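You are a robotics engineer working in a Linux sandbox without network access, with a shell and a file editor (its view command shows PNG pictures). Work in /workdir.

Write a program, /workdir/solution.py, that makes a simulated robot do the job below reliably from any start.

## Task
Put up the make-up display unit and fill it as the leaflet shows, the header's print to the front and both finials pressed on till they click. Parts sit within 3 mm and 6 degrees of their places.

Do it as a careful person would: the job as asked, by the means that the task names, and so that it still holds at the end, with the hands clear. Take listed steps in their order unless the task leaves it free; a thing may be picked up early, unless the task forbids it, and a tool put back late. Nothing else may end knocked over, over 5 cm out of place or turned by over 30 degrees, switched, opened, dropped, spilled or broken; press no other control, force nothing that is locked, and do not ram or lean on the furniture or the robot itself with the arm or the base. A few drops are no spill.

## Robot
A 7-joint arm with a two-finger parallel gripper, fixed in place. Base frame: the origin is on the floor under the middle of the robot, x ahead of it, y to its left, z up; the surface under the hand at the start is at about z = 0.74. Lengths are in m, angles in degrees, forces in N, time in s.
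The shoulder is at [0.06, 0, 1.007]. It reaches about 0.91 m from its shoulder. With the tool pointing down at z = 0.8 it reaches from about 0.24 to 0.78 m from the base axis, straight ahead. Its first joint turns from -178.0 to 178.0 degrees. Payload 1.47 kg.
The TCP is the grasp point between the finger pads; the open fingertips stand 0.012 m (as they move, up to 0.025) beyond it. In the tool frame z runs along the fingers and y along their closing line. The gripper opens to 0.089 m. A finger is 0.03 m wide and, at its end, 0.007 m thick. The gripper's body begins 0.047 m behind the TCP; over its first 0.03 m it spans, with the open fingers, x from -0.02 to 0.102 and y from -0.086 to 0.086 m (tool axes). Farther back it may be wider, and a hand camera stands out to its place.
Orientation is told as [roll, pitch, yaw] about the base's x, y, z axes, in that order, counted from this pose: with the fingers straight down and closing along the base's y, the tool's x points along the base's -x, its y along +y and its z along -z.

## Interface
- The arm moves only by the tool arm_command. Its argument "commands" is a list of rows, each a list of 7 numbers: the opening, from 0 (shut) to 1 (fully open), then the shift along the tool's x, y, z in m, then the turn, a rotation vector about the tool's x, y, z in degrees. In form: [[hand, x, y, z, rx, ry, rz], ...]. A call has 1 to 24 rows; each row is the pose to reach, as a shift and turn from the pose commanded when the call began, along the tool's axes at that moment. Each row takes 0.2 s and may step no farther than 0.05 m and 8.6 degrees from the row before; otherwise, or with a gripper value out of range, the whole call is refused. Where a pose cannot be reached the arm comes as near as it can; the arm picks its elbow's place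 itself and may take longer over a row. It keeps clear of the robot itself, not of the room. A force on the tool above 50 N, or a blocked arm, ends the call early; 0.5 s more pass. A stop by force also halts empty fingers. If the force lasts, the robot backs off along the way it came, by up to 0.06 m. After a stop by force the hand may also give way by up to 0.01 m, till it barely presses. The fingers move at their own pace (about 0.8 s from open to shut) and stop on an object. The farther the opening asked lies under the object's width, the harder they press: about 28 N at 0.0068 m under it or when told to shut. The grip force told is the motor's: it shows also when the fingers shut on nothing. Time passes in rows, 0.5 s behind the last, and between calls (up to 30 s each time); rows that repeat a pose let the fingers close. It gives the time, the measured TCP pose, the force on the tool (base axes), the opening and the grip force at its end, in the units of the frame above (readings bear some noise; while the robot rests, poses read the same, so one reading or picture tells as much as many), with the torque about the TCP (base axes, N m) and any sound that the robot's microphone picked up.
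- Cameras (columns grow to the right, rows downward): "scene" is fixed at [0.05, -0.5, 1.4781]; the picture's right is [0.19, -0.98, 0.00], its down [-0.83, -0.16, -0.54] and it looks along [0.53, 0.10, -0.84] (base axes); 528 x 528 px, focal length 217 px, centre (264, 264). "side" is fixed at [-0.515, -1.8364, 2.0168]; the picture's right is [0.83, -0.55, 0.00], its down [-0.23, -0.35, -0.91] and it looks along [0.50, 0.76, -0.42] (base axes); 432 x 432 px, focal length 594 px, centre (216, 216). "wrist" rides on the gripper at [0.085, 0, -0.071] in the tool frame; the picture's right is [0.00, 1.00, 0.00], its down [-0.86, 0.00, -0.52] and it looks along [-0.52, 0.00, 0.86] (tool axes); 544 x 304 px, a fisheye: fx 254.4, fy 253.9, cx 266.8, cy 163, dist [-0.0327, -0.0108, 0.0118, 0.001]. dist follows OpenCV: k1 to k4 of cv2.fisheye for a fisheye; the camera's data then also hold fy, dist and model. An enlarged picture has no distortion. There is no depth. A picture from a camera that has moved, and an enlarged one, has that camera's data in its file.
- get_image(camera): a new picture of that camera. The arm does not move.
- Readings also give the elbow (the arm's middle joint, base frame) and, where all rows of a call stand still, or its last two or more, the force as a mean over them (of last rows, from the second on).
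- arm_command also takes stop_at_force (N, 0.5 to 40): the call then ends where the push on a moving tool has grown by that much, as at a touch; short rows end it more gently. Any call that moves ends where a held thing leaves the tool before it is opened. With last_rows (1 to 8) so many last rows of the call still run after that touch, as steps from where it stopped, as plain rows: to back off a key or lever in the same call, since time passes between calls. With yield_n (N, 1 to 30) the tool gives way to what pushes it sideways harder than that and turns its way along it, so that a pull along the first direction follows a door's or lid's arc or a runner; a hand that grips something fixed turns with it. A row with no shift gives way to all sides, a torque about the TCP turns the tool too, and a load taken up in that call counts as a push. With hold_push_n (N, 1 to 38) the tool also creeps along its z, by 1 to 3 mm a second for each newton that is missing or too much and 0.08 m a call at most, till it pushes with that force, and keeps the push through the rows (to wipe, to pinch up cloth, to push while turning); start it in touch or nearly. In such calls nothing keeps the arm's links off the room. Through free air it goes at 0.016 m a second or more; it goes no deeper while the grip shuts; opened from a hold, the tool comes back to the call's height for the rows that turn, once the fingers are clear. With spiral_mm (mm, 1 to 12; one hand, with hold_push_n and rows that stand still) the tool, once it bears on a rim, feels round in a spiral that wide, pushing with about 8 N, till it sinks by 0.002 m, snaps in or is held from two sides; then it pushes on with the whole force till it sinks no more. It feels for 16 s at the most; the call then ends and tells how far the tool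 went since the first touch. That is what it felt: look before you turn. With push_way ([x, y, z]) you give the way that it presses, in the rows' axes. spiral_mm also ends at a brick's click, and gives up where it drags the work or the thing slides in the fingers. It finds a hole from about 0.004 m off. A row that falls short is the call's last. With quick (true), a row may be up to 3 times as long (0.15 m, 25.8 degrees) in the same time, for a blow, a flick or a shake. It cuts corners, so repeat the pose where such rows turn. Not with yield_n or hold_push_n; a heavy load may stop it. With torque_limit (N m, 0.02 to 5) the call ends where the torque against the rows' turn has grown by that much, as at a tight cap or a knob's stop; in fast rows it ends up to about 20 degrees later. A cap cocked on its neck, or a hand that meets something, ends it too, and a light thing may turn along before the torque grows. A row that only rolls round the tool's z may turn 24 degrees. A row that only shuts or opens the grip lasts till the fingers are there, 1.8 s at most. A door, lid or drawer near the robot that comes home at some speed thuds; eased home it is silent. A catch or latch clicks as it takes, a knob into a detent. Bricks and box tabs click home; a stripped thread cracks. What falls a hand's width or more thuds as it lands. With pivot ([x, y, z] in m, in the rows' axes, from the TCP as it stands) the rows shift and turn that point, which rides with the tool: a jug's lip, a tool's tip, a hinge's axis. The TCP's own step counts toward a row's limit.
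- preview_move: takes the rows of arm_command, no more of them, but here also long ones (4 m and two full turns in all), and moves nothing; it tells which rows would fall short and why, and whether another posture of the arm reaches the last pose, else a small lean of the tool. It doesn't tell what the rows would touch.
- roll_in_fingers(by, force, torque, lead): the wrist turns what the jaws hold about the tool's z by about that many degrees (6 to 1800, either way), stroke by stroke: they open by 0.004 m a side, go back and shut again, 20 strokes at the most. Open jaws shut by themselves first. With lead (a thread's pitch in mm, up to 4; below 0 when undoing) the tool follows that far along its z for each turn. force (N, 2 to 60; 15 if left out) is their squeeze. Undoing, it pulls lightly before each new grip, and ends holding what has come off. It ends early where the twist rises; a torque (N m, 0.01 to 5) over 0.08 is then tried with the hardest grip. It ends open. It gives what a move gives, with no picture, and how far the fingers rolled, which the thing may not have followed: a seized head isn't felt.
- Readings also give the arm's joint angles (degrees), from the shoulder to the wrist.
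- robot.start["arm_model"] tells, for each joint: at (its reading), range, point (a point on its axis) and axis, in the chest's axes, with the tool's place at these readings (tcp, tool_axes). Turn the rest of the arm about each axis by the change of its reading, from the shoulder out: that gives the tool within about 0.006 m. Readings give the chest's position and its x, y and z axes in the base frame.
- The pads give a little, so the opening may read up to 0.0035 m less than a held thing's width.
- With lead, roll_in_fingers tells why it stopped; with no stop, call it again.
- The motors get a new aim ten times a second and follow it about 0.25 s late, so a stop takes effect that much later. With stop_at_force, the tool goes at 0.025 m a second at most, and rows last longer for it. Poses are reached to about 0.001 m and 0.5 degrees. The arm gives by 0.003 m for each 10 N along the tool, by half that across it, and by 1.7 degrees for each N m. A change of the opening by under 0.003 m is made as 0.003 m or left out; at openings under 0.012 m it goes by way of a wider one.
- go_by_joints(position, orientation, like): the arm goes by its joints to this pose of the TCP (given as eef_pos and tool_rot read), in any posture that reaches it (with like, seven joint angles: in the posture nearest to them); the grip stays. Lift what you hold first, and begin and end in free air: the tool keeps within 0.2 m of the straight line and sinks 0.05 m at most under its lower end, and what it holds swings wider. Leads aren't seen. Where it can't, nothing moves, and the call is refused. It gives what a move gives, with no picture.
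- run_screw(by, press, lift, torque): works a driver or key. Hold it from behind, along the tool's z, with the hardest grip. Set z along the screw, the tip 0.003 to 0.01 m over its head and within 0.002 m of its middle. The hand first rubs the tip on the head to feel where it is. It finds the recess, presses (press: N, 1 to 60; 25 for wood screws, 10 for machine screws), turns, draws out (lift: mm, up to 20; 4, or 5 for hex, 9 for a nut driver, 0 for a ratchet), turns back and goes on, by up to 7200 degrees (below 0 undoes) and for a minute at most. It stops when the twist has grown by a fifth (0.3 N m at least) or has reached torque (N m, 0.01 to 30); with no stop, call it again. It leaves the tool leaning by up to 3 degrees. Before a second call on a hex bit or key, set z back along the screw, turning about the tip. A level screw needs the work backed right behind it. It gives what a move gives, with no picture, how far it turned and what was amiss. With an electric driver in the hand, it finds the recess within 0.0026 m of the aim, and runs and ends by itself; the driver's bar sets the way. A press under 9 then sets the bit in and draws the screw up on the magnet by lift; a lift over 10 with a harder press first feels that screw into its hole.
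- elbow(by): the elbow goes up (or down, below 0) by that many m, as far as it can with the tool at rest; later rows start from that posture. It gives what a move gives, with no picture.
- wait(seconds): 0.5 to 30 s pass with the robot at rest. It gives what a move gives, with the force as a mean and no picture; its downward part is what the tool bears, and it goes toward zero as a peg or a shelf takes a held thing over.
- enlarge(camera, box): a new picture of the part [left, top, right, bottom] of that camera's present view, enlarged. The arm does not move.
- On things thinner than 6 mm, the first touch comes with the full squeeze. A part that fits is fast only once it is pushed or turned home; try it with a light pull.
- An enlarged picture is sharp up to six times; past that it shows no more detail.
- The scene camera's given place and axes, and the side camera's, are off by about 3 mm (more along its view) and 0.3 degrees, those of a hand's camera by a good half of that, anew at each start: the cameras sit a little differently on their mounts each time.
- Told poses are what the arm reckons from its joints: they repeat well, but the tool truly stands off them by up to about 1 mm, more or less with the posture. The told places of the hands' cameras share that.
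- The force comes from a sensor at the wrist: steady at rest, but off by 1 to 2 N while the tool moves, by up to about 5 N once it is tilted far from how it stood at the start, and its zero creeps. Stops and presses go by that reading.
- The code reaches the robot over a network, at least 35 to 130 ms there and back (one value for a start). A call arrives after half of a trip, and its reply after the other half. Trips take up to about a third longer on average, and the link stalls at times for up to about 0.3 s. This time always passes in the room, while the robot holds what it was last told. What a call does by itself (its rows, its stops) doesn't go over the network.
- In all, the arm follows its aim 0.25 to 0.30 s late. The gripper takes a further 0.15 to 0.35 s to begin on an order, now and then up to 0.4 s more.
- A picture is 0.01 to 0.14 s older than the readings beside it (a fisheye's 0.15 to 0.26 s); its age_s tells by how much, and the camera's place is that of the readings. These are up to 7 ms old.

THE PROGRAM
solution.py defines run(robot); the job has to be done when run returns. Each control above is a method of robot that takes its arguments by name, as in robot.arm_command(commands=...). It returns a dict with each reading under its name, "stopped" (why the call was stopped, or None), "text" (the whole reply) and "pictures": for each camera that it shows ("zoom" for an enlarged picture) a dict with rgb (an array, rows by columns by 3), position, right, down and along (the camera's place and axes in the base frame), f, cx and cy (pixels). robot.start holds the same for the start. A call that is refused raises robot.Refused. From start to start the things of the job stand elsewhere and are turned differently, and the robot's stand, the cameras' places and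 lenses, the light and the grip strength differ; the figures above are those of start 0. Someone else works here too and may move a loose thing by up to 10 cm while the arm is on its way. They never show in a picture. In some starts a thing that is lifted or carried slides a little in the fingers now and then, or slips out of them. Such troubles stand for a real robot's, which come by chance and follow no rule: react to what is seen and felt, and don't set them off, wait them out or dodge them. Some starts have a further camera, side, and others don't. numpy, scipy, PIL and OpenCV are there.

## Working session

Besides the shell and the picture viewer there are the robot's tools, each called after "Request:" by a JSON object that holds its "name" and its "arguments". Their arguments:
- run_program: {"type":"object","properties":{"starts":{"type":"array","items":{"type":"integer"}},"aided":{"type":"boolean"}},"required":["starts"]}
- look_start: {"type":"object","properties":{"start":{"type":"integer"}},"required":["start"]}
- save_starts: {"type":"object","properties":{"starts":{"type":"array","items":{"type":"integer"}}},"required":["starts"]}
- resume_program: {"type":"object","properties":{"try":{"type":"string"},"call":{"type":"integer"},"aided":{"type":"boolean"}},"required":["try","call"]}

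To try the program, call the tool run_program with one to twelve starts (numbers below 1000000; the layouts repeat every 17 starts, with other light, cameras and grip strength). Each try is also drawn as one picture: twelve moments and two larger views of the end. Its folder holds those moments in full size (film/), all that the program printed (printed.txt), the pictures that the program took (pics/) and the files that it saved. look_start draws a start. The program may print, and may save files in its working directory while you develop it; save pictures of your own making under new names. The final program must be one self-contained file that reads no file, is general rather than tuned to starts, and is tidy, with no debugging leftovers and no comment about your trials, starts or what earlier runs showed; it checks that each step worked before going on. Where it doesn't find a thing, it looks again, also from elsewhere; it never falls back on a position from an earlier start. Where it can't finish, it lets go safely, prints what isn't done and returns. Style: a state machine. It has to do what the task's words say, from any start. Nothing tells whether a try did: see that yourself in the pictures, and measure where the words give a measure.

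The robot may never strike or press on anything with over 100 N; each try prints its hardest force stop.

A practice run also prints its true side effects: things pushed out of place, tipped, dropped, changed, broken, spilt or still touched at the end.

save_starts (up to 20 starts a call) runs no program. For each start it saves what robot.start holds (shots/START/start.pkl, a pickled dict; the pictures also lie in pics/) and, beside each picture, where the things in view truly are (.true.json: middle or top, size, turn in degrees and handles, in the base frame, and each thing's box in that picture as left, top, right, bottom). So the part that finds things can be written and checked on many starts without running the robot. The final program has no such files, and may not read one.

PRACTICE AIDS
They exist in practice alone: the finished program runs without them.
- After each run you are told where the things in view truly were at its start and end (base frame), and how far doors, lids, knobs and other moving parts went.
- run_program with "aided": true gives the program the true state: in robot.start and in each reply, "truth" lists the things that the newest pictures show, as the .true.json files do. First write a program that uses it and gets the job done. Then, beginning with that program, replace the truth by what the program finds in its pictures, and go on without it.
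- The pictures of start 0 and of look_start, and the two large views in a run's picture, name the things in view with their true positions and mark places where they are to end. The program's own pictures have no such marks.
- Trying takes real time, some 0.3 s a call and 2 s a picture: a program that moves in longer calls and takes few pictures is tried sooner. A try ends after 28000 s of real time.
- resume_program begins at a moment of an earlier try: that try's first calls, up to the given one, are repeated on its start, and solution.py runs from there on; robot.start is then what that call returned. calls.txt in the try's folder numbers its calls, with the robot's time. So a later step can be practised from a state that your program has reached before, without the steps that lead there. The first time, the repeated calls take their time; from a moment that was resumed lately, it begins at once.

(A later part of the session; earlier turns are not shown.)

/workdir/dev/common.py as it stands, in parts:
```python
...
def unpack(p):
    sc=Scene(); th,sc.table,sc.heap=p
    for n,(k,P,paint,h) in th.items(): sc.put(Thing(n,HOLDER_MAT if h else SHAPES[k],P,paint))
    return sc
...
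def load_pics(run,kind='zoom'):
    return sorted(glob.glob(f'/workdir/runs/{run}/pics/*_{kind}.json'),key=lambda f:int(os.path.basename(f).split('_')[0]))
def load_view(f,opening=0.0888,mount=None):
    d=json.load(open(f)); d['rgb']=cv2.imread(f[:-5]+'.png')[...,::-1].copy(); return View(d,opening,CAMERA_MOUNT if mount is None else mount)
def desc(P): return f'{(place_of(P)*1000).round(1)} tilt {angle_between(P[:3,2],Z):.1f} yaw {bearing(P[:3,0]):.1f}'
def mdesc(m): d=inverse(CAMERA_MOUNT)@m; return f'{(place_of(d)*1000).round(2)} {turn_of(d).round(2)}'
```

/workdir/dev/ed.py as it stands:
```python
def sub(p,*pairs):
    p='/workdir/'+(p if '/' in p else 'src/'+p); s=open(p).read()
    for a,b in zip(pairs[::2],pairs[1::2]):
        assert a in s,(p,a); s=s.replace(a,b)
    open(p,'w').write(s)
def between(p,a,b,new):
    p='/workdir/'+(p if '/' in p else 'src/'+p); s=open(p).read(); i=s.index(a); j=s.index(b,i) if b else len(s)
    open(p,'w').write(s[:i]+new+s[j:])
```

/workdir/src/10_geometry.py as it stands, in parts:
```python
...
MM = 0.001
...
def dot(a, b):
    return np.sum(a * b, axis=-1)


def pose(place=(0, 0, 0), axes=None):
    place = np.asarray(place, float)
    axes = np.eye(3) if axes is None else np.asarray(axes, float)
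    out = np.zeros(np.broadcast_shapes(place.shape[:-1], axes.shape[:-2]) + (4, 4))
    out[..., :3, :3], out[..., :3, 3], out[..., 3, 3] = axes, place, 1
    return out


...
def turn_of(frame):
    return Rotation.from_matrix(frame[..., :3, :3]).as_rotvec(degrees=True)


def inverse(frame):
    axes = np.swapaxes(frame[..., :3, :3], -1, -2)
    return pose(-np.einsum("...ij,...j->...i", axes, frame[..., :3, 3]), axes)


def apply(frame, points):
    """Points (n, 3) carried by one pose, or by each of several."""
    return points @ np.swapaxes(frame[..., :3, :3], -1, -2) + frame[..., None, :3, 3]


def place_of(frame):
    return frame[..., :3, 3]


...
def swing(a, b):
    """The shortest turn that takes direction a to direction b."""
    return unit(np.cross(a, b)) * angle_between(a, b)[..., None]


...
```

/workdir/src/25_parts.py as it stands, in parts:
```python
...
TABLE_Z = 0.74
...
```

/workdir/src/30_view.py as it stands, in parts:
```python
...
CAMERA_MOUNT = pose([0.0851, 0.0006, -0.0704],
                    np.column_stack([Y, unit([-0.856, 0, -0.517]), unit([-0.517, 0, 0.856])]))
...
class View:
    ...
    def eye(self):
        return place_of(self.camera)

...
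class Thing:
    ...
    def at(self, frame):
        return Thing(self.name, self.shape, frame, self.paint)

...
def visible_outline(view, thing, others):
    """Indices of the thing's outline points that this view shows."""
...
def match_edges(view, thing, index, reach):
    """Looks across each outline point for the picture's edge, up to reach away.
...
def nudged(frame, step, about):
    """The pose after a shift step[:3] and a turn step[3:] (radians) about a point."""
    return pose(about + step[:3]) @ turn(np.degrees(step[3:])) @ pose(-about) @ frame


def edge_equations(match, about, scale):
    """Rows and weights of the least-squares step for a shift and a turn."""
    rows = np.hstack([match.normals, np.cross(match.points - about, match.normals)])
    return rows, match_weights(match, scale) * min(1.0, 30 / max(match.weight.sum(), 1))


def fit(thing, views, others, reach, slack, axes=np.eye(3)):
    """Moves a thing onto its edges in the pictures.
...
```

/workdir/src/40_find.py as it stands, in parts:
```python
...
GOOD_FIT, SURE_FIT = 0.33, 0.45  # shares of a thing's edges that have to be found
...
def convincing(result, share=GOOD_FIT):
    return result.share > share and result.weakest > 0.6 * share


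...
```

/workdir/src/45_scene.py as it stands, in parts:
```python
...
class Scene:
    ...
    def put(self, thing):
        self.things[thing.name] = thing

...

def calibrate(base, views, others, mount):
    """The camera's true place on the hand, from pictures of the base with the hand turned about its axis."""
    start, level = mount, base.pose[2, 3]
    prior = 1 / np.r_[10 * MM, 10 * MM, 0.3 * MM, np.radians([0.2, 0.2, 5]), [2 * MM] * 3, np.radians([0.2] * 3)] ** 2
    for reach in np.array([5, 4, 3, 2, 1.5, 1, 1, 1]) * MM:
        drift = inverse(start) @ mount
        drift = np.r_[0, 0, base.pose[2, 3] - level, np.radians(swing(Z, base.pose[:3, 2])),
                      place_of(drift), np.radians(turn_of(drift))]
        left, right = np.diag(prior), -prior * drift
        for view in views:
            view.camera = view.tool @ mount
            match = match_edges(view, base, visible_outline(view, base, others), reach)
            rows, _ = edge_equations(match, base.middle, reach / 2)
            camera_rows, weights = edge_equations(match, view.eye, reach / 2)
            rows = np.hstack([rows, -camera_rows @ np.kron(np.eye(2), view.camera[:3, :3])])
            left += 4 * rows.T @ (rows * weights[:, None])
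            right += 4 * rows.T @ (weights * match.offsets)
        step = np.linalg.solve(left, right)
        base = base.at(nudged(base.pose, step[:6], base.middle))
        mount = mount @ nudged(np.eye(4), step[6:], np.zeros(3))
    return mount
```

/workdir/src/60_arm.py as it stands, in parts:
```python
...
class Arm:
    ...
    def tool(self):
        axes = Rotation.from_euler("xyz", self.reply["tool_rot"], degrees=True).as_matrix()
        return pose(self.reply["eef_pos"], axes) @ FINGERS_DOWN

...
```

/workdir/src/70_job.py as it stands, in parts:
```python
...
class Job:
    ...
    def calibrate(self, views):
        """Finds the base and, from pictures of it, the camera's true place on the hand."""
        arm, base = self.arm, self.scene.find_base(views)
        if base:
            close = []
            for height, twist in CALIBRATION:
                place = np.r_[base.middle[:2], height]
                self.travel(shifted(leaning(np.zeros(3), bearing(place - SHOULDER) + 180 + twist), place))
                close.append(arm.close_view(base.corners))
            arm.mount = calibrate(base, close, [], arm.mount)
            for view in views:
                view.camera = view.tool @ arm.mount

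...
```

View /workdir/v/a.png

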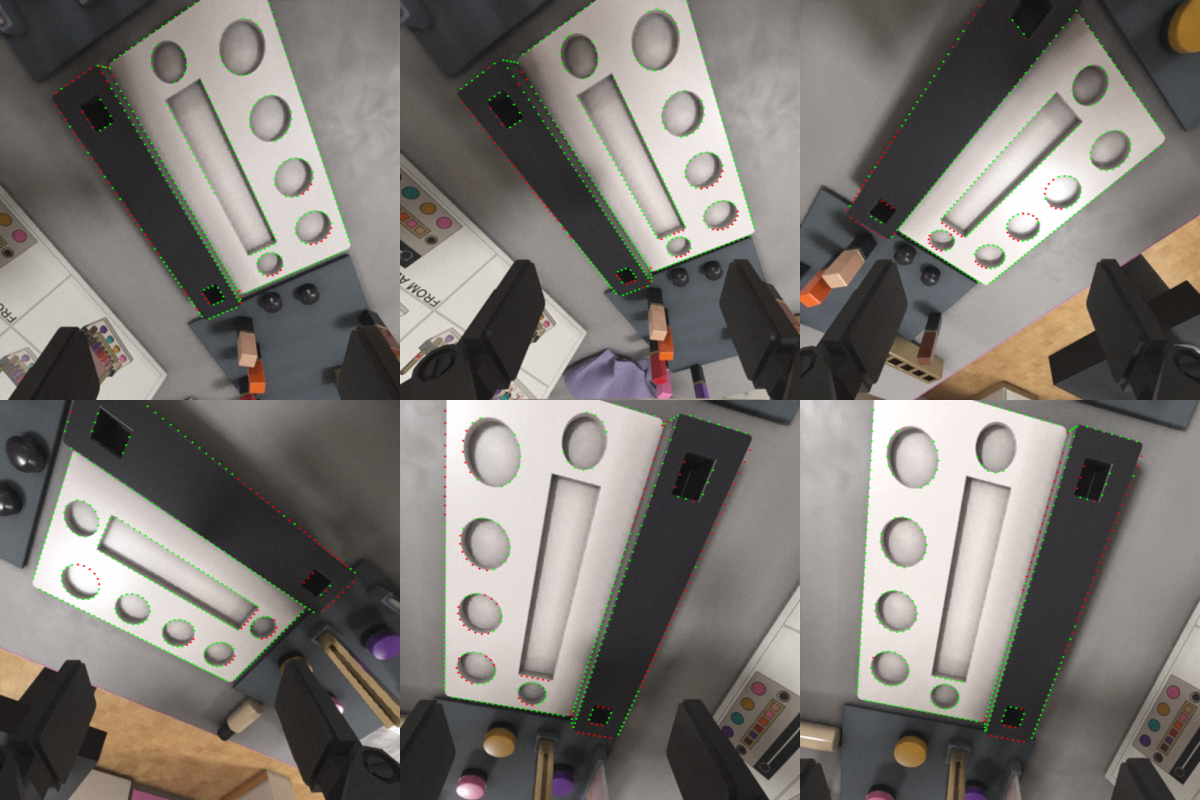

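```bash
cd /workdir && python3 - <<'E'
exec(open('dev/ed.py').read())
between('45_scene.py','def calibrate(',None,'''def calibrate(base, views, mount):
    """The base and the camera's true place on the hand, from pictures taken with the hand turned about its axis.

    The base is fitted to each picture by itself; the answer is what makes these fits agree.
    """
    start = mount
    prior = 1 / np.r_[0.05, 0.05, 0.3 * MM, np.radians([0.2, 0.2, 20]), [2 * MM] * 3, np.radians([0.2] * 3)] ** 2
    for reaches in ((0.003, 0.006, 0.012), (0.002, 0.005), (0.0015,)):
        drift = inverse(start) @ mount
        drift = np.r_[0, 0, base.pose[2, 3] - TABLE_Z, np.radians(swing(Z, base.pose[:3, 2])),
                      place_of(drift), np.radians(turn_of(drift))]
        left, right = np.diag(prior), -prior * drift
        for view in views:
            view.camera = view.tool @ mount
            own = max((fit(base, [view], [], reach, (10, 10, 2, 0.3, 0.3, 5)) for reach in reaches), key=edge_merit)
            if not convincing(own, SURE_FIT):
                continue
            match = match_edges(view, own.thing, visible_outline(view, own.thing, []), MM)
            gaps = match.points - apply(base.pose @ inverse(own.thing.pose), match.points)
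            rows, _ = edge_equations(match, base.middle, MM / 2)
            camera_rows, weights = edge_equations(match, view.eye, MM / 2)
            rows = np.hstack([rows, -camera_rows @ np.kron(np.eye(2), view.camera[:3, :3])])
            left += 4 * rows.T @ (rows * weights[:, None])
            right += 4 * rows.T @ (weights * (match.offsets + dot(match.normals, gaps)))
        step = np.linalg.solve(left, right)
        base = base.at(nudged(base.pose, step[:6], base.middle))
        mount = mount @ nudged(np.eye(4), step[6:], np.zeros(3))
    return base, mount
''')
sub('70_job.py','''            arm.mount = calibrate(base, close, [], arm.mount)
''','''            base, arm.mount = calibrate(base, close, arm.mount)
            self.scene.put(base)
''')
E
cat >> dev/common.py <<'E'
import re
TRUTH={}
for l in open('/workdir/truth_all.txt'): pass
def first_base(run):
    return unpack(pickle.load(open(f'/workdir/runs/{run}/dbg/survey1.pk','rb'))['scene']).things['base']
E
head -c 600 truth_all.txt; cat > dev/cal5.py <<'E'
exec(open('/workdir/dev/common.py').read())
for run in sys.argv[1:]:
    fs=load_pics(run); vs=[load_view(f) for f in fs[9:15]]; t0=time.time(); b0=first_base(run)
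    base,m=calibrate(b0,vs,CAMERA_MOUNT); print(run,desc(b0.pose),'->',desc(base.pose),mdesc(m),'%.1fs'%(time.time()-t0))
    out=[]
    for v in vs+[load_view(f) for f in fs[:9]]:
        v.camera=v.tool@m; r=fit(base,[v],[],.002,(5,5,.3,.2,.2,5))
        if r.amount>100: out.append('%.1f,%.1f(%.2f)'%(*((r.thing.middle-base.middle)*1000)[:2],r.share))
    print('    ',' '.join(out))
E
python3 dev/cal5.py 015_start0 019_start{1,2,3,4,5,6}
```

```text
== 0 [0.4392, -0.145, 1.0291] [-0.1, 0.0, 0.2] [-0.0001, -0.0001, 1.007] ['scene', 'wrist', 'side'] [ 0.05   -0.5     1.4781] 216.8
   tester unit base [0.548, -0.119, 0.763] [0.266, 0.19, 0.046] -90.0 0 [0.74, 0.786] 
   lipstick rail [0.617, 0.318, 0.764] [0.175, 0.035, 0.032] 66.0 5 [0.74, 0.787] 
   beige tester lipstick [0.444, 0.26, 0.785] [0.019, 0.019, 0.074] 124.0 0 [0.748, 0.822] 
   pink tester lipstick [0.585, 0.185, 0.785] [0.019, 0.019, 0.074] 177.0 0 [0.748, 0.822] 
   orange tester lipstick [0.518, 0.307, 0.785] [0.019, 0.019, 0.074] -139.0 0 [0.748, 0.822] 
   red tester lipst015_start0 [ 547.6 -118.5  739.7] tilt 0.1 yaw -90.4 -> [ 547.5 -119.4  739.9] tilt 0.2 yaw -90.3 [ 0.24 -0.06 -1.59] [0.06 0.05 0.02] 0.6s
     0.1,-0.0(0.94) 0.0,0.0(0.94) -0.1,-0.1(0.91) 0.0,-0.1(0.90) -0.0,-0.0(0.91) -0.0,0.1(0.88) 1.2,0.6(0.91) 0.9,0.7(0.80) 0.3,0.7(0.87) -0.2,0.1(0.54) -0.0,-2.2(0.85) 0.3,0.2(0.81) 0.3,-0.3(0.87)
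019_start1 [586.1 -69.1 741.2] tilt 0.1 yaw -90.0 -> [582.4 -69.8 740. ] tilt 0.3 yaw -89.9 [1.25 2.84 2.19] [-0.04 -0.02 -0.01] 0.6s
     -0.1,0.1(0.86) 0.3,-0.0(0.81) -0.3,-0.2(0.74) 0.3,-0.2(0.77) -0.1,-0.1(0.85) -0.1,0.2(0.81) 0.8,-0.4(0.74) 0.1,-0.2(0.63) -0.0,0.7(0.70) 0.0,-0.5(0.50) -1.1,-0.8(0.74) 0.0,-0.5(0.72) 0.1,-0.6(0.83)
019_start2 [ 532.6 -123.3  738.7] tilt 0.1 yaw -90.5 -> [ 532.6 -120.6  740. ] tilt 0.2 yaw -89.9 [-0.92  0.77 -1.68] [ 0.08 -0.11  0.  ] 0.6s
     -0.1,0.0(0.92) 0.1,-0.1(0.93) 0.0,0.1(0.88) 0.0,-0.0(0.87) 0.1,0.0(0.89) -0.1,-0.1(0.87) 1.1,-0.2(0.87) -0.3,-0.3(0.86) -0.0,-2.5(0.68) -1.0,-0.8(0.85) -0.4,-0.4(0.91) -0.5,-0.6(0.79)
019_start3 [667.5 -28.8 738.6] tilt 0.0 yaw -89.7 -> [669.3 -29.2 739.9] tilt 0.0 yaw -89.7 [ 0.92 -0.73 -2.14] [0.13 0.03 0.01] 0.6s
     0.1,-0.0(0.94) -0.1,0.2(0.95) 0.1,-0.3(0.89) -0.2,-0.1(0.89) -0.0,0.1(0.94) 0.0,0.1(0.90) 0.1,-0.5(0.93) 1.3,-1.2(0.85) 0.0,-0.4(0.78) 0.1,-0.4(0.91) 0.3,-2.0(0.91) 1.8,-0.9(0.44) 0.5,-0.4(0.87)
019_start4 [435.9 -78.  739.2] tilt 0.1 yaw 4.8 -> [435.3 -78.6 740. ] tilt 0.2 yaw 4.9 [-0.85  1.01 -0.85] [0.11 0.17 0.12] 0.6s
     0.0,0.4(0.91) -0.0,-0.2(0.92) 0.2,0.0(0.90) 0.1,-0.2(0.86) -0.0,-0.1(0.91) -0.3,0.2(0.91) 0.6,0.4(0.74) 0.5,0.7(0.74) 0.8,-2.8(0.44) -0.7,-1.6(0.39) 0.1,0.9(0.88)
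019_start5 [539.  -70.2 739.7] tilt 0.2 yaw -93.0 -> [539.2 -68.9 740. ] tilt 0.2 yaw -92.8 [-1.33  0.33 -0.39] [-0.01 -0.03  0.04] 0.6s
     -0.0,0.1(0.92) 0.1,-0.1(0.92) -0.0,-0.0(0.86) 0.0,-0.2(0.86) 0.0,0.0(0.92) -0.1,0.1(0.90) -0.6,0.3(0.79) 0.2,0.7(0.90) -0.3,-0.4(0.82) -1.4,-1.6(0.83) -0.4,0.2(0.69) -0.9,0.3(0.83) -0.9,1.0(0.93)
019_start6 [ 600.3 -106.1  739.5] tilt 0.5 yaw -2.3 -> [ 601.7 -101.5  740. ] tilt 0.0 yaw -1.9 [-0.2  -0.59 -2.26] [-0.01 -0.16 -0.1 ] 0.6s
     0.1,0.2(0.95) 0.2,-0.1(0.95) -0.1,-0.2(0.91) 0.1,0.1(0.95) -0.1,-0.2(0.95) -0.1,0.2(0.96) -0.2,-0.6(0.96) -1.1,0.9(0.75) 0.1,-0.5(0.12) -0.6,-0.3(0.29) -0.5,-1.9(0.85) -0.8,-0.3(0.83) 0.1,-0.4(0.93)
```

```bash
cd /workdir && ls && wc -l src/*.py && cat src/10_geometry.py src/20_shapes.py src/25_parts.py
```

```text
__pycache__
build.sh
crop.py
dev
lg.sh
pics
runs
shots
solution.py
src
start0
tr.sh
truth_all.txt
v
    97 src/10_geometry.py
   164 src/20_shapes.py
   134 src/25_parts.py
   237 src/30_view.py
   282 src/40_find.py
   263 src/45_scene.py
   184 src/50_reach.py
   192 src/55_plan.py
   128 src/60_arm.py
   414 src/70_job.py
  2095 total
"""Puts up the make-up display unit and fills it as the leaflet shows.

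Every thing on the table has a shape model. Things are found by colour in
several pictures of the wrist camera and placed exactly by fitting the model's
edges. Grasps and routes are planned against those models, and a state machine
takes the parts through the leaflet's steps, checking each one by eye.
"""
from collections import Counter, namedtuple
from copy import copy
from enum import Enum, auto
from functools import lru_cache
from itertools import product

import cv2
import numpy as np
from scipy import ndimage
from scipy.spatial.transform import Rotation

# ------------------------------------------------------------------ geometry
# Poses are 4 x 4 matrices, lengths are in m, angles in degrees.

MM = 0.001
X, Y, Z = np.eye(3)


def unit(v):
    v = np.asarray(v, float)
    return v / np.maximum(np.linalg.norm(v, axis=-1, keepdims=True), 1e-12)


def dot(a, b):
    return np.sum(a * b, axis=-1)


def pose(place=(0, 0, 0), axes=None):
    place = np.asarray(place, float)
    axes = np.eye(3) if axes is None else np.asarray(axes, float)
    out = np.zeros(np.broadcast_shapes(place.shape[:-1], axes.shape[:-2]) + (4, 4))
    out[..., :3, :3], out[..., :3, 3], out[..., 3, 3] = axes, place, 1
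    return out


def turn(vector):
    """The pose that turns by a rotation vector."""
    return pose(axes=Rotation.from_rotvec(vector, degrees=True).as_matrix())


def turn_of(frame):
    return Rotation.from_matrix(frame[..., :3, :3]).as_rotvec(degrees=True)


def inverse(frame):
    axes = np.swapaxes(frame[..., :3, :3], -1, -2)
    return pose(-np.einsum("...ij,...j->...i", axes, frame[..., :3, 3]), axes)


def apply(frame, points):
    """Points (n, 3) carried by one pose, or by each of several."""
    return points @ np.swapaxes(frame[..., :3, :3], -1, -2) + frame[..., None, :3, 3]


def place_of(frame):
    return frame[..., :3, 3]


def shifted(frame, by):
    return pose(by) @ frame


def heading(angle):
    angle = np.radians(angle)
    return np.stack([np.cos(angle), np.sin(angle), 0 * angle], axis=-1)


def bearing(v):
    return np.degrees(np.arctan2(v[..., 1], v[..., 0]))


def angle_between(a, b):
    return np.degrees(np.arccos(np.clip(dot(unit(a), unit(b)), -1, 1)))


def swing(a, b):
    """The shortest turn that takes direction a to direction b."""
    return unit(np.cross(a, b)) * angle_between(a, b)[..., None]


def apart(a, b):
    """How far two poses lie apart: (distance, angle)."""
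    return (np.linalg.norm(place_of(a) - place_of(b), axis=-1),
            np.linalg.norm(turn_of(inverse(a) @ b), axis=-1))


def spread(half, step):
    """Evenly spread values inside -half..half, about one step apart."""
    count = max(1, int(round(2 * half / step + 0.01)))
    return ((np.arange(count) + 0.5) / count * 2 - 1) * half


# -------------------------------------------------------------------- shapes

Solid = namedtuple("Solid", "centre half round bevel paint")
Skin = namedtuple("Skin", "points normals paints")
OWN = "own"  # stands for the paint that tells one thing of a kind from the others


def corners(solid):
    flat = heading(np.arange(0, 360, 30))[:, :2] if solid.round else [[1, 1], [1, -1], [-1, -1], [-1, 1]]
    return solid.centre + solid.half * np.vstack([np.c_[flat, np.full(len(flat), z)] for z in (-1, 1)])


class Shape:
    """Solids and edges of a thing, given in mm. Its origin is mid-foot, z is up."""

    def __init__(self, kind, step, symmetry):
        self.kind, self.step = kind, step * MM
        self.symmetry = symmetry  # equal turns about z; 0 for a round thing
        self.solids, self.tubes, self._edges = [], [], []

    def _edge(self, points, tangents, first, second, bevel, weight):
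        """Edge points with the normals of the two faces that meet there."""
        self._edges.append(np.hstack([
            np.broadcast_to(a, (len(points), np.shape(a)[-1]))
            for a in (points, tangents, first, second, [bevel * MM], [weight])]))

    def line(self, middle, tangent, half, first, second, bevel=0.0, weight=1.0):
        points = np.multiply(middle, MM) + spread(half * MM, self.step)[:, None] * tangent
        self._edge(points, tangent, first, second, bevel, weight)

    def ring(self, centre, radius, first, second, bevel=0.0, weight=1.0):
        """A level circle; the faces' normals are given as (outward, upward)."""
        out = heading(spread(180, np.degrees(self.step / (abs(radius) * MM))))
        self._edge((np.array(centre) + radius * out) * MM, np.cross(Z, out),
                   unit(first[0] * out + first[1] * Z), unit(second[0] * out + second[1] * Z),
                   bevel, weight)

    def frame(self, centre, size, first, second, bevel=0.0, weight=1.0, corner=1.5):
        """A level rectangle; the faces' normals are given as (outward, upward)."""
        for i, along in ((0, Y), (1, X)):
            for out in (np.eye(3)[i], -np.eye(3)[i]):
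                self.line(np.array(centre) + out * size[i] / 2, along, size[1 - i] / 2 - corner,
                          unit(first[0] * out + first[1] * Z), unit(second[0] * out + second[1] * Z),
                          bevel, weight)

    def solid(self, size, span, paint=None, at=(0, 0), bevel=0.0, round=False):
        self.solids.append(Solid(np.array([*at, np.mean(span)]) * MM,
                                 np.array([*size, span[1] - span[0]]) * MM / 2,
                                 round, bevel * MM, paint))

    def box(self, size, span, paint, at=(0, 0), bevel=0.5, corner=None, top=1.0, foot=0.5):
        corner = bevel if corner is None else corner
        self.solid(size, span, paint, at, corner)
        for sx in (-1, 1):
            for sy in (-1, 1):
                self.line([at[0] + sx * size[0] / 2, at[1] + sy * size[1] / 2, np.mean(span)], Z,
                          (span[1] - span[0]) / 2 - bevel - 0.5, sx * X, sy * Y, corner)
        for z, up, weight in ((span[1], 1, top), (span[0], -1, foot)):
            if weight:
                self.frame([*at, z], size, (1, 0), (0, up), bevel, weight, corner + 1)

    def cylinder(self, diameter, span, paint, bevel=0.5, top=1.0, foot=0.5):
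        self.solid((diameter, diameter), span, paint, bevel=bevel, round=True)
        half = (span[1] - span[0]) / 2 - bevel
        self.tubes.append((diameter / 2 * MM, np.mean(span) * MM + spread(half * MM, self.step)))
        for z, up, weight in ((span[1], 1, top), (span[0], -1, foot)):
            if weight:
                self.ring([0, 0, z], diameter / 2, (1, 0), (0, up), bevel, weight)

    def done(self):
        self.edges = np.vstack(self._edges) if self._edges else np.zeros((0, 14))
        self.centres = np.array([s.centre for s in self.solids])
        self.halves = np.array([s.half for s in self.solids])
        self.rounds = np.array([s.round for s in self.solids])
        self.bevels = np.array([s.bevel for s in self.solids])
        low, high = (self.centres - self.halves).min(0), (self.centres + self.halves).max(0)
        self.middle, self.radius = (low + high) / 2, np.linalg.norm(high - low) / 2
        self.height = high[2]
        self.corners = np.vstack([corners(s) for s in self.solids])
        self.skin = self._skin() if self._edges else None
        return self

    def _skin(self):
        """Patches of the surface: their middles, normals and paints.

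        The normals' lengths go with the areas, so that a view sums them to about 1.
        """
        rng, parts = np.random.default_rng(0), []
        step = max(self.radius / 10, 5.5 * MM)
        for s in self.solids:
            ticks = [spread(h, step) for h in s.half]
            for i in (2,) if s.round else range(3):
                for sign in (-1, 1):
                    grid = np.stack(np.meshgrid(*ticks[:i], sign * s.half[i], *ticks[i + 1:]), -1).reshape(-1, 3)
                    grid += rng.uniform(-1, 1, grid.shape) * s.half / [len(t) for t in ticks] * (np.arange(3) != i)
                    area = 4 * np.prod(s.half) / s.half[i] / len(grid)
                    grid = grid[np.hypot(*grid.T[:2]) < s.half[0]] if s.round else grid
                    parts.append((s.centre + grid, np.tile(sign * area * np.eye(3)[i], (len(grid), 1)), s.paint))
            for z in ticks[2] if s.round else ():
                out = heading(spread(180, 36) + rng.uniform(0, 36))
                area = 4 * np.pi * s.half[0] * s.half[2] / len(out) / len(ticks[2])
                parts.append((s.centre + s.half[0] * out + z * Z, area * out, s.paint))
        points, normals = (np.vstack([p[i] for p in parts]) for i in (0, 1))
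        paints = np.array([p[2] or "" for p in parts for _ in p[0]])
        bare = self.distance(points + unit(normals) * 0.3 * MM) > 0
        return Skin(points[bare], 4 * normals[bare] / np.linalg.norm(normals[bare], axis=1).sum(), paints[bare])

    def outline(self, eye):
        """Edge points as seen from eye (own axes): points, tangents, weights."""
        points, tangents, first, second = np.split(self.edges[:, :12], 4, axis=1)
        bevel, weight = self.edges[:, 12:13], self.edges[:, 13]
        sight = unit(eye - points)
        facing = np.stack([dot(first, sight), dot(second, sight)])
        crease = facing.min(0) > 0
        diagonal = unit(first + second)
        across = unit(np.cross(tangents, sight))
        across *= np.sign(dot(across, diagonal))[:, None]
        points = points + bevel * (np.where(crease[:, None], diagonal, across) - first - second)
        soft = crease & (dot(first, second) < 0.99)
        weight = weight * (facing.max(0) > 0.08)
        weight = np.where(soft, weight * (facing.min(0) > 0.15) * 0.5 / (1 + bevel[:, 0] / MM), weight)
        parts = [(points, tangents, weight)]
        for radius, heights in self.tubes:
            off = np.hypot(*eye[:2])
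            for side in (-1, 1):
                out = heading(bearing(eye) + side * np.degrees(np.arccos(radius / max(off, radius))))
                parts.append((radius * out + heights[:, None] * Z, np.tile(Z, (len(heights), 1)),
                              np.full(len(heights), float(off > 0.15 * abs(eye[2])))))
        return [np.concatenate(column) for column in zip(*parts)]

    def first_hit(self, start, way, grow=0.0):
        """At what multiple of its way each ray (own axes) meets the shape; inf if it doesn't."""
        start, way = np.broadcast_arrays(start - self.centres[:, None], way + 1e-9)
        half = self.halves[:, None] + grow
        a, b = (-half - start) / way, (half - start) / way
        enter, leave = np.minimum(a, b), np.maximum(a, b)
        if self.rounds.any():
            k = self.rounds
            start, way = start[k][..., :2], way[k][..., :2]
            mid = -dot(start, way) / dot(way, way)
            nearest = start + mid[..., None] * way
            room = (half[k][..., 0] ** 2 - dot(nearest, nearest)) / dot(way, way)
            reach = np.where(room > 0, np.sqrt(np.abs(room)), -1.0)
            enter[k, :, :2], leave[k, :, :2] = (mid - reach)[..., None], (mid + reach)[..., None]
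        enter, leave = enter.max(-1), leave.min(-1)
        return np.where((enter < leave) & (leave > 0), enter, np.inf).min(0)

    def blocks(self, eye, points, grow):
        """Which points (own axes) this shape hides from the eye."""
        return self.first_hit(eye, points - eye, grow) < 1

    def distance(self, points):
        """Distance of points (own axes) from the shape; below 0 inside it."""
        best = np.full(points.shape[:-1], np.inf, points.dtype)
        for s in self.solids:
            d = np.abs(points - s.centre.astype(points.dtype))
            if s.round:
                d = np.stack([np.hypot(d[..., 0], d[..., 1]), d[..., 2]], -1)
            d -= (s.half[1:] if s.round else s.half).astype(points.dtype)
            outside = np.maximum(d, 0)
            best = np.minimum(best, np.sqrt(dot(outside, outside)) + np.minimum(d.max(-1), 0))
        return best


# ------------------------------------------------ the unit and what goes with it
# On the base, x runs from left to right as seen from the front, y to the back.

TABLE_Z = 0.74
TRAY_TOP, BAR_TOP, RAIL_TOP, POST_TOP, PIN_TOP, MAT_TOP = 24, 46, 32, 135, 141, 8
RAIL_SLOT = (0, -4)
POCKETS = [(x, 0) for x in (-70, -42, -14, 14, 42, 70)]
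BOTTLE_WELLS = [(-110, -4), (110, -4)]
POT_WELLS = [(x, -64) for x in (-90, -30, 30, 90)]
SOCKETS = [(-105, 68), (105, 68)]
POST_HOLDERS, HEADER_STAND = [(-100, 25), (100, 25)], (0, 97)  # on one of the mats
OUT, IN, UP = (1, 0), (-1, 0), (0, 1)


def base_shape():
    s = Shape("base", 6, 1)
    s.box((266, 50), (0, BAR_TOP), "black", at=(0, 70), bevel=0.7, corner=3)
    s.box((266, 140), (0, TRAY_TOP), "white", at=(0, -25), corner=5)
    for wells, radius in ((POT_WELLS, 19.3), (BOTTLE_WELLS, 15.3)):
        for well in wells:
            s.ring([*well, TRAY_TOP], radius, IN, UP)
    s.frame([*RAIL_SLOT, TRAY_TOP], (176.6, 36.6), IN, UP)
    for socket in SOCKETS:
        s.frame([*socket, BAR_TOP], (23.4, 19.4), IN, UP)
    return s.done()


def rail_shape():
    s = Shape("rail", 4, 2)
    s.box((174.8, 35), (0, RAIL_TOP), "brass", bevel=0.6, corner=1.5)
    for pocket in POCKETS:
        s.frame([*pocket, RAIL_TOP], (20.7, 20.7), IN, UP)
    return s.done()


def lipstick_shape():
    s = Shape("lipstick", 3, 4)
    s.box((19, 19), (34, 74), OWN, bevel=1.5, foot=0)
    s.box((18.5, 18.5), (0, 34), "black", bevel=0.6, top=0)
    for z in (31, 35):
        s.frame([0, 0, z], (18.8, 18.8), OUT, OUT, weight=0.5, corner=2)
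    return s.done()


def bottle_shape():
    s = Shape("bottle", 3, 0)
    s.cylinder(29, (0, 57.7), OWN, bevel=4.7, foot=0)
    s.ring([0, 0, 0], 14.5, OUT, (0, -1), 2, 0.5)
    s.cylinder(22.6, (57.7, 88), "black", bevel=2.3, foot=0)
    s.ring([0, 0, 60.6], 11.3, OUT, OUT, weight=0.5)
    return s.done()


def pot_shape():
    s = Shape("pot", 3, 0)
    s.cylinder(37, (12, 25), OWN, bevel=1.4, foot=0)
    s.cylinder(36.7, (0, 12), "black", bevel=1, top=0)
    s.ring([0, 0, 12], 18.4, OUT, OUT, weight=0.5)
    return s.done()


def post_shape():
    s = Shape("post", 3, 2)
    s.solid((22, 18), (0, POST_TOP), "brass")
    s.frame([0, 0, 0], (22, 18), OUT, (0, -1), 0.5, 0.5)
    for sx in (-1, 1):
        for sy in (-1, 1):
            s.line([sx * 11, sy * 9, POST_TOP / 2], Z, 66, sx * X, sy * Y, 0.5)
            s.line([sx * 11, sy * 2.7, 87], Z, 46, sx * X, -sy * Y, 0.3, 0.5)
            s.line([sx * 11, sy * 5.9, POST_TOP], Y, 2.4, sx * X, Z, 0.4, 2)
            s.line([sx * 8, sy * 2.7, POST_TOP], X, 2.4, -sy * Y, Z, 0.3, 2)
        s.line([0, sx * 9, POST_TOP], X, 10, sx * Y, Z, 0.4, 2)
        s.line([sx * 5, 0, POST_TOP], Y, 2.4, sx * X, Z, 0.3)
    s.cylinder(6, (POST_TOP, PIN_TOP), None, bevel=1.2, foot=0)
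    return s.done()


def header_shape():
    """The print is on the face that looks along -y."""
    s = Shape("header", 4, 1)
    s.box((197.6, 4), (0, 100), "card", bevel=0.3)
    return s.done()


def finial_shape():
    s = Shape("finial", 2.5, 0)
    s.cylinder(24.5, (0, 14.4), "spot", bevel=0.3, top=0)
    s.solid((16, 16), (14.4, 20.5), "spot", round=True)
    s.ring([0, 0, 14.4], 12.25, OUT, (0.76, 0.65))
    s.ring([0, 0, 19.5], 7.9, (0.76, 0.65), (0.25, 1), weight=0.6)
    return s.done()


def mat_shape(with_holders):
    """One of the two mats carries the holders of the posts and the header."""
    s = Shape("mat", 10, 1 if with_holders else 2)
    s.box((270, 230), (0, MAT_TOP), "mat", bevel=1, corner=2)
    if with_holders:
        s.solid((207, 15), (MAT_TOP, 30), at=HEADER_STAND)
        for holder in POST_HOLDERS:
            s.solid((31, 27), (MAT_TOP, 18), at=holder)
    return s.done()


def leaflet_shape():
    s = Shape("leaflet", 12, 1)
    s.box((420, 1), (0, 297), "print", bevel=0)
    return s.done()


SHAPES = {s.kind: s for s in (base_shape(), rail_shape(), lipstick_shape(), bottle_shape(), pot_shape(),
                              post_shape(), header_shape(), finial_shape(), mat_shape(False),
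                              leaflet_shape())}
HOLDER_MAT = mat_shape(True)

# The leaflet's steps. A seat gives the part, what carries it, where its mouth is and how deep it goes.
Seat = namedtuple("Seat", "name step kind paint carrier mouth depth")


def seats(step, kind, paints, carrier, places, top, depth):
    sides = ("left", "right") if len(places) == 2 else ("",) * len(places)
    return [Seat(f"{paint or side} {kind}".strip(), step, kind, paint, carrier, np.array([*place, top]) * MM,
                 depth * MM) for paint, side, place in zip(paints, sides, places)]


SEATS = (seats(2, "rail", [None], "base", [RAIL_SLOT], TRAY_TOP, 11)
         + seats(3, "lipstick", ["beige", "pink", "orange", "red", "purple", "brown"], "rail", POCKETS, RAIL_TOP, 24)
         + seats(4, "bottle", ["light", "dark"], "base", BOTTLE_WELLS, TRAY_TOP, 11)
         + seats(5, "pot", ["pink", "gold", "teal", "purple"], "base", POT_WELLS, TRAY_TOP, 11)
         + seats(6, "post", [None] * 2, "base", SOCKETS, BAR_TOP, 33)
         + seats(7, "header", [None], "posts", [(0, 0)], POST_TOP, 100)
         + seats(8, "finial", [None] * 2, "post", [(0, 0)] * 2, PIN_TOP, PIN_TOP - POST_TOP))
```

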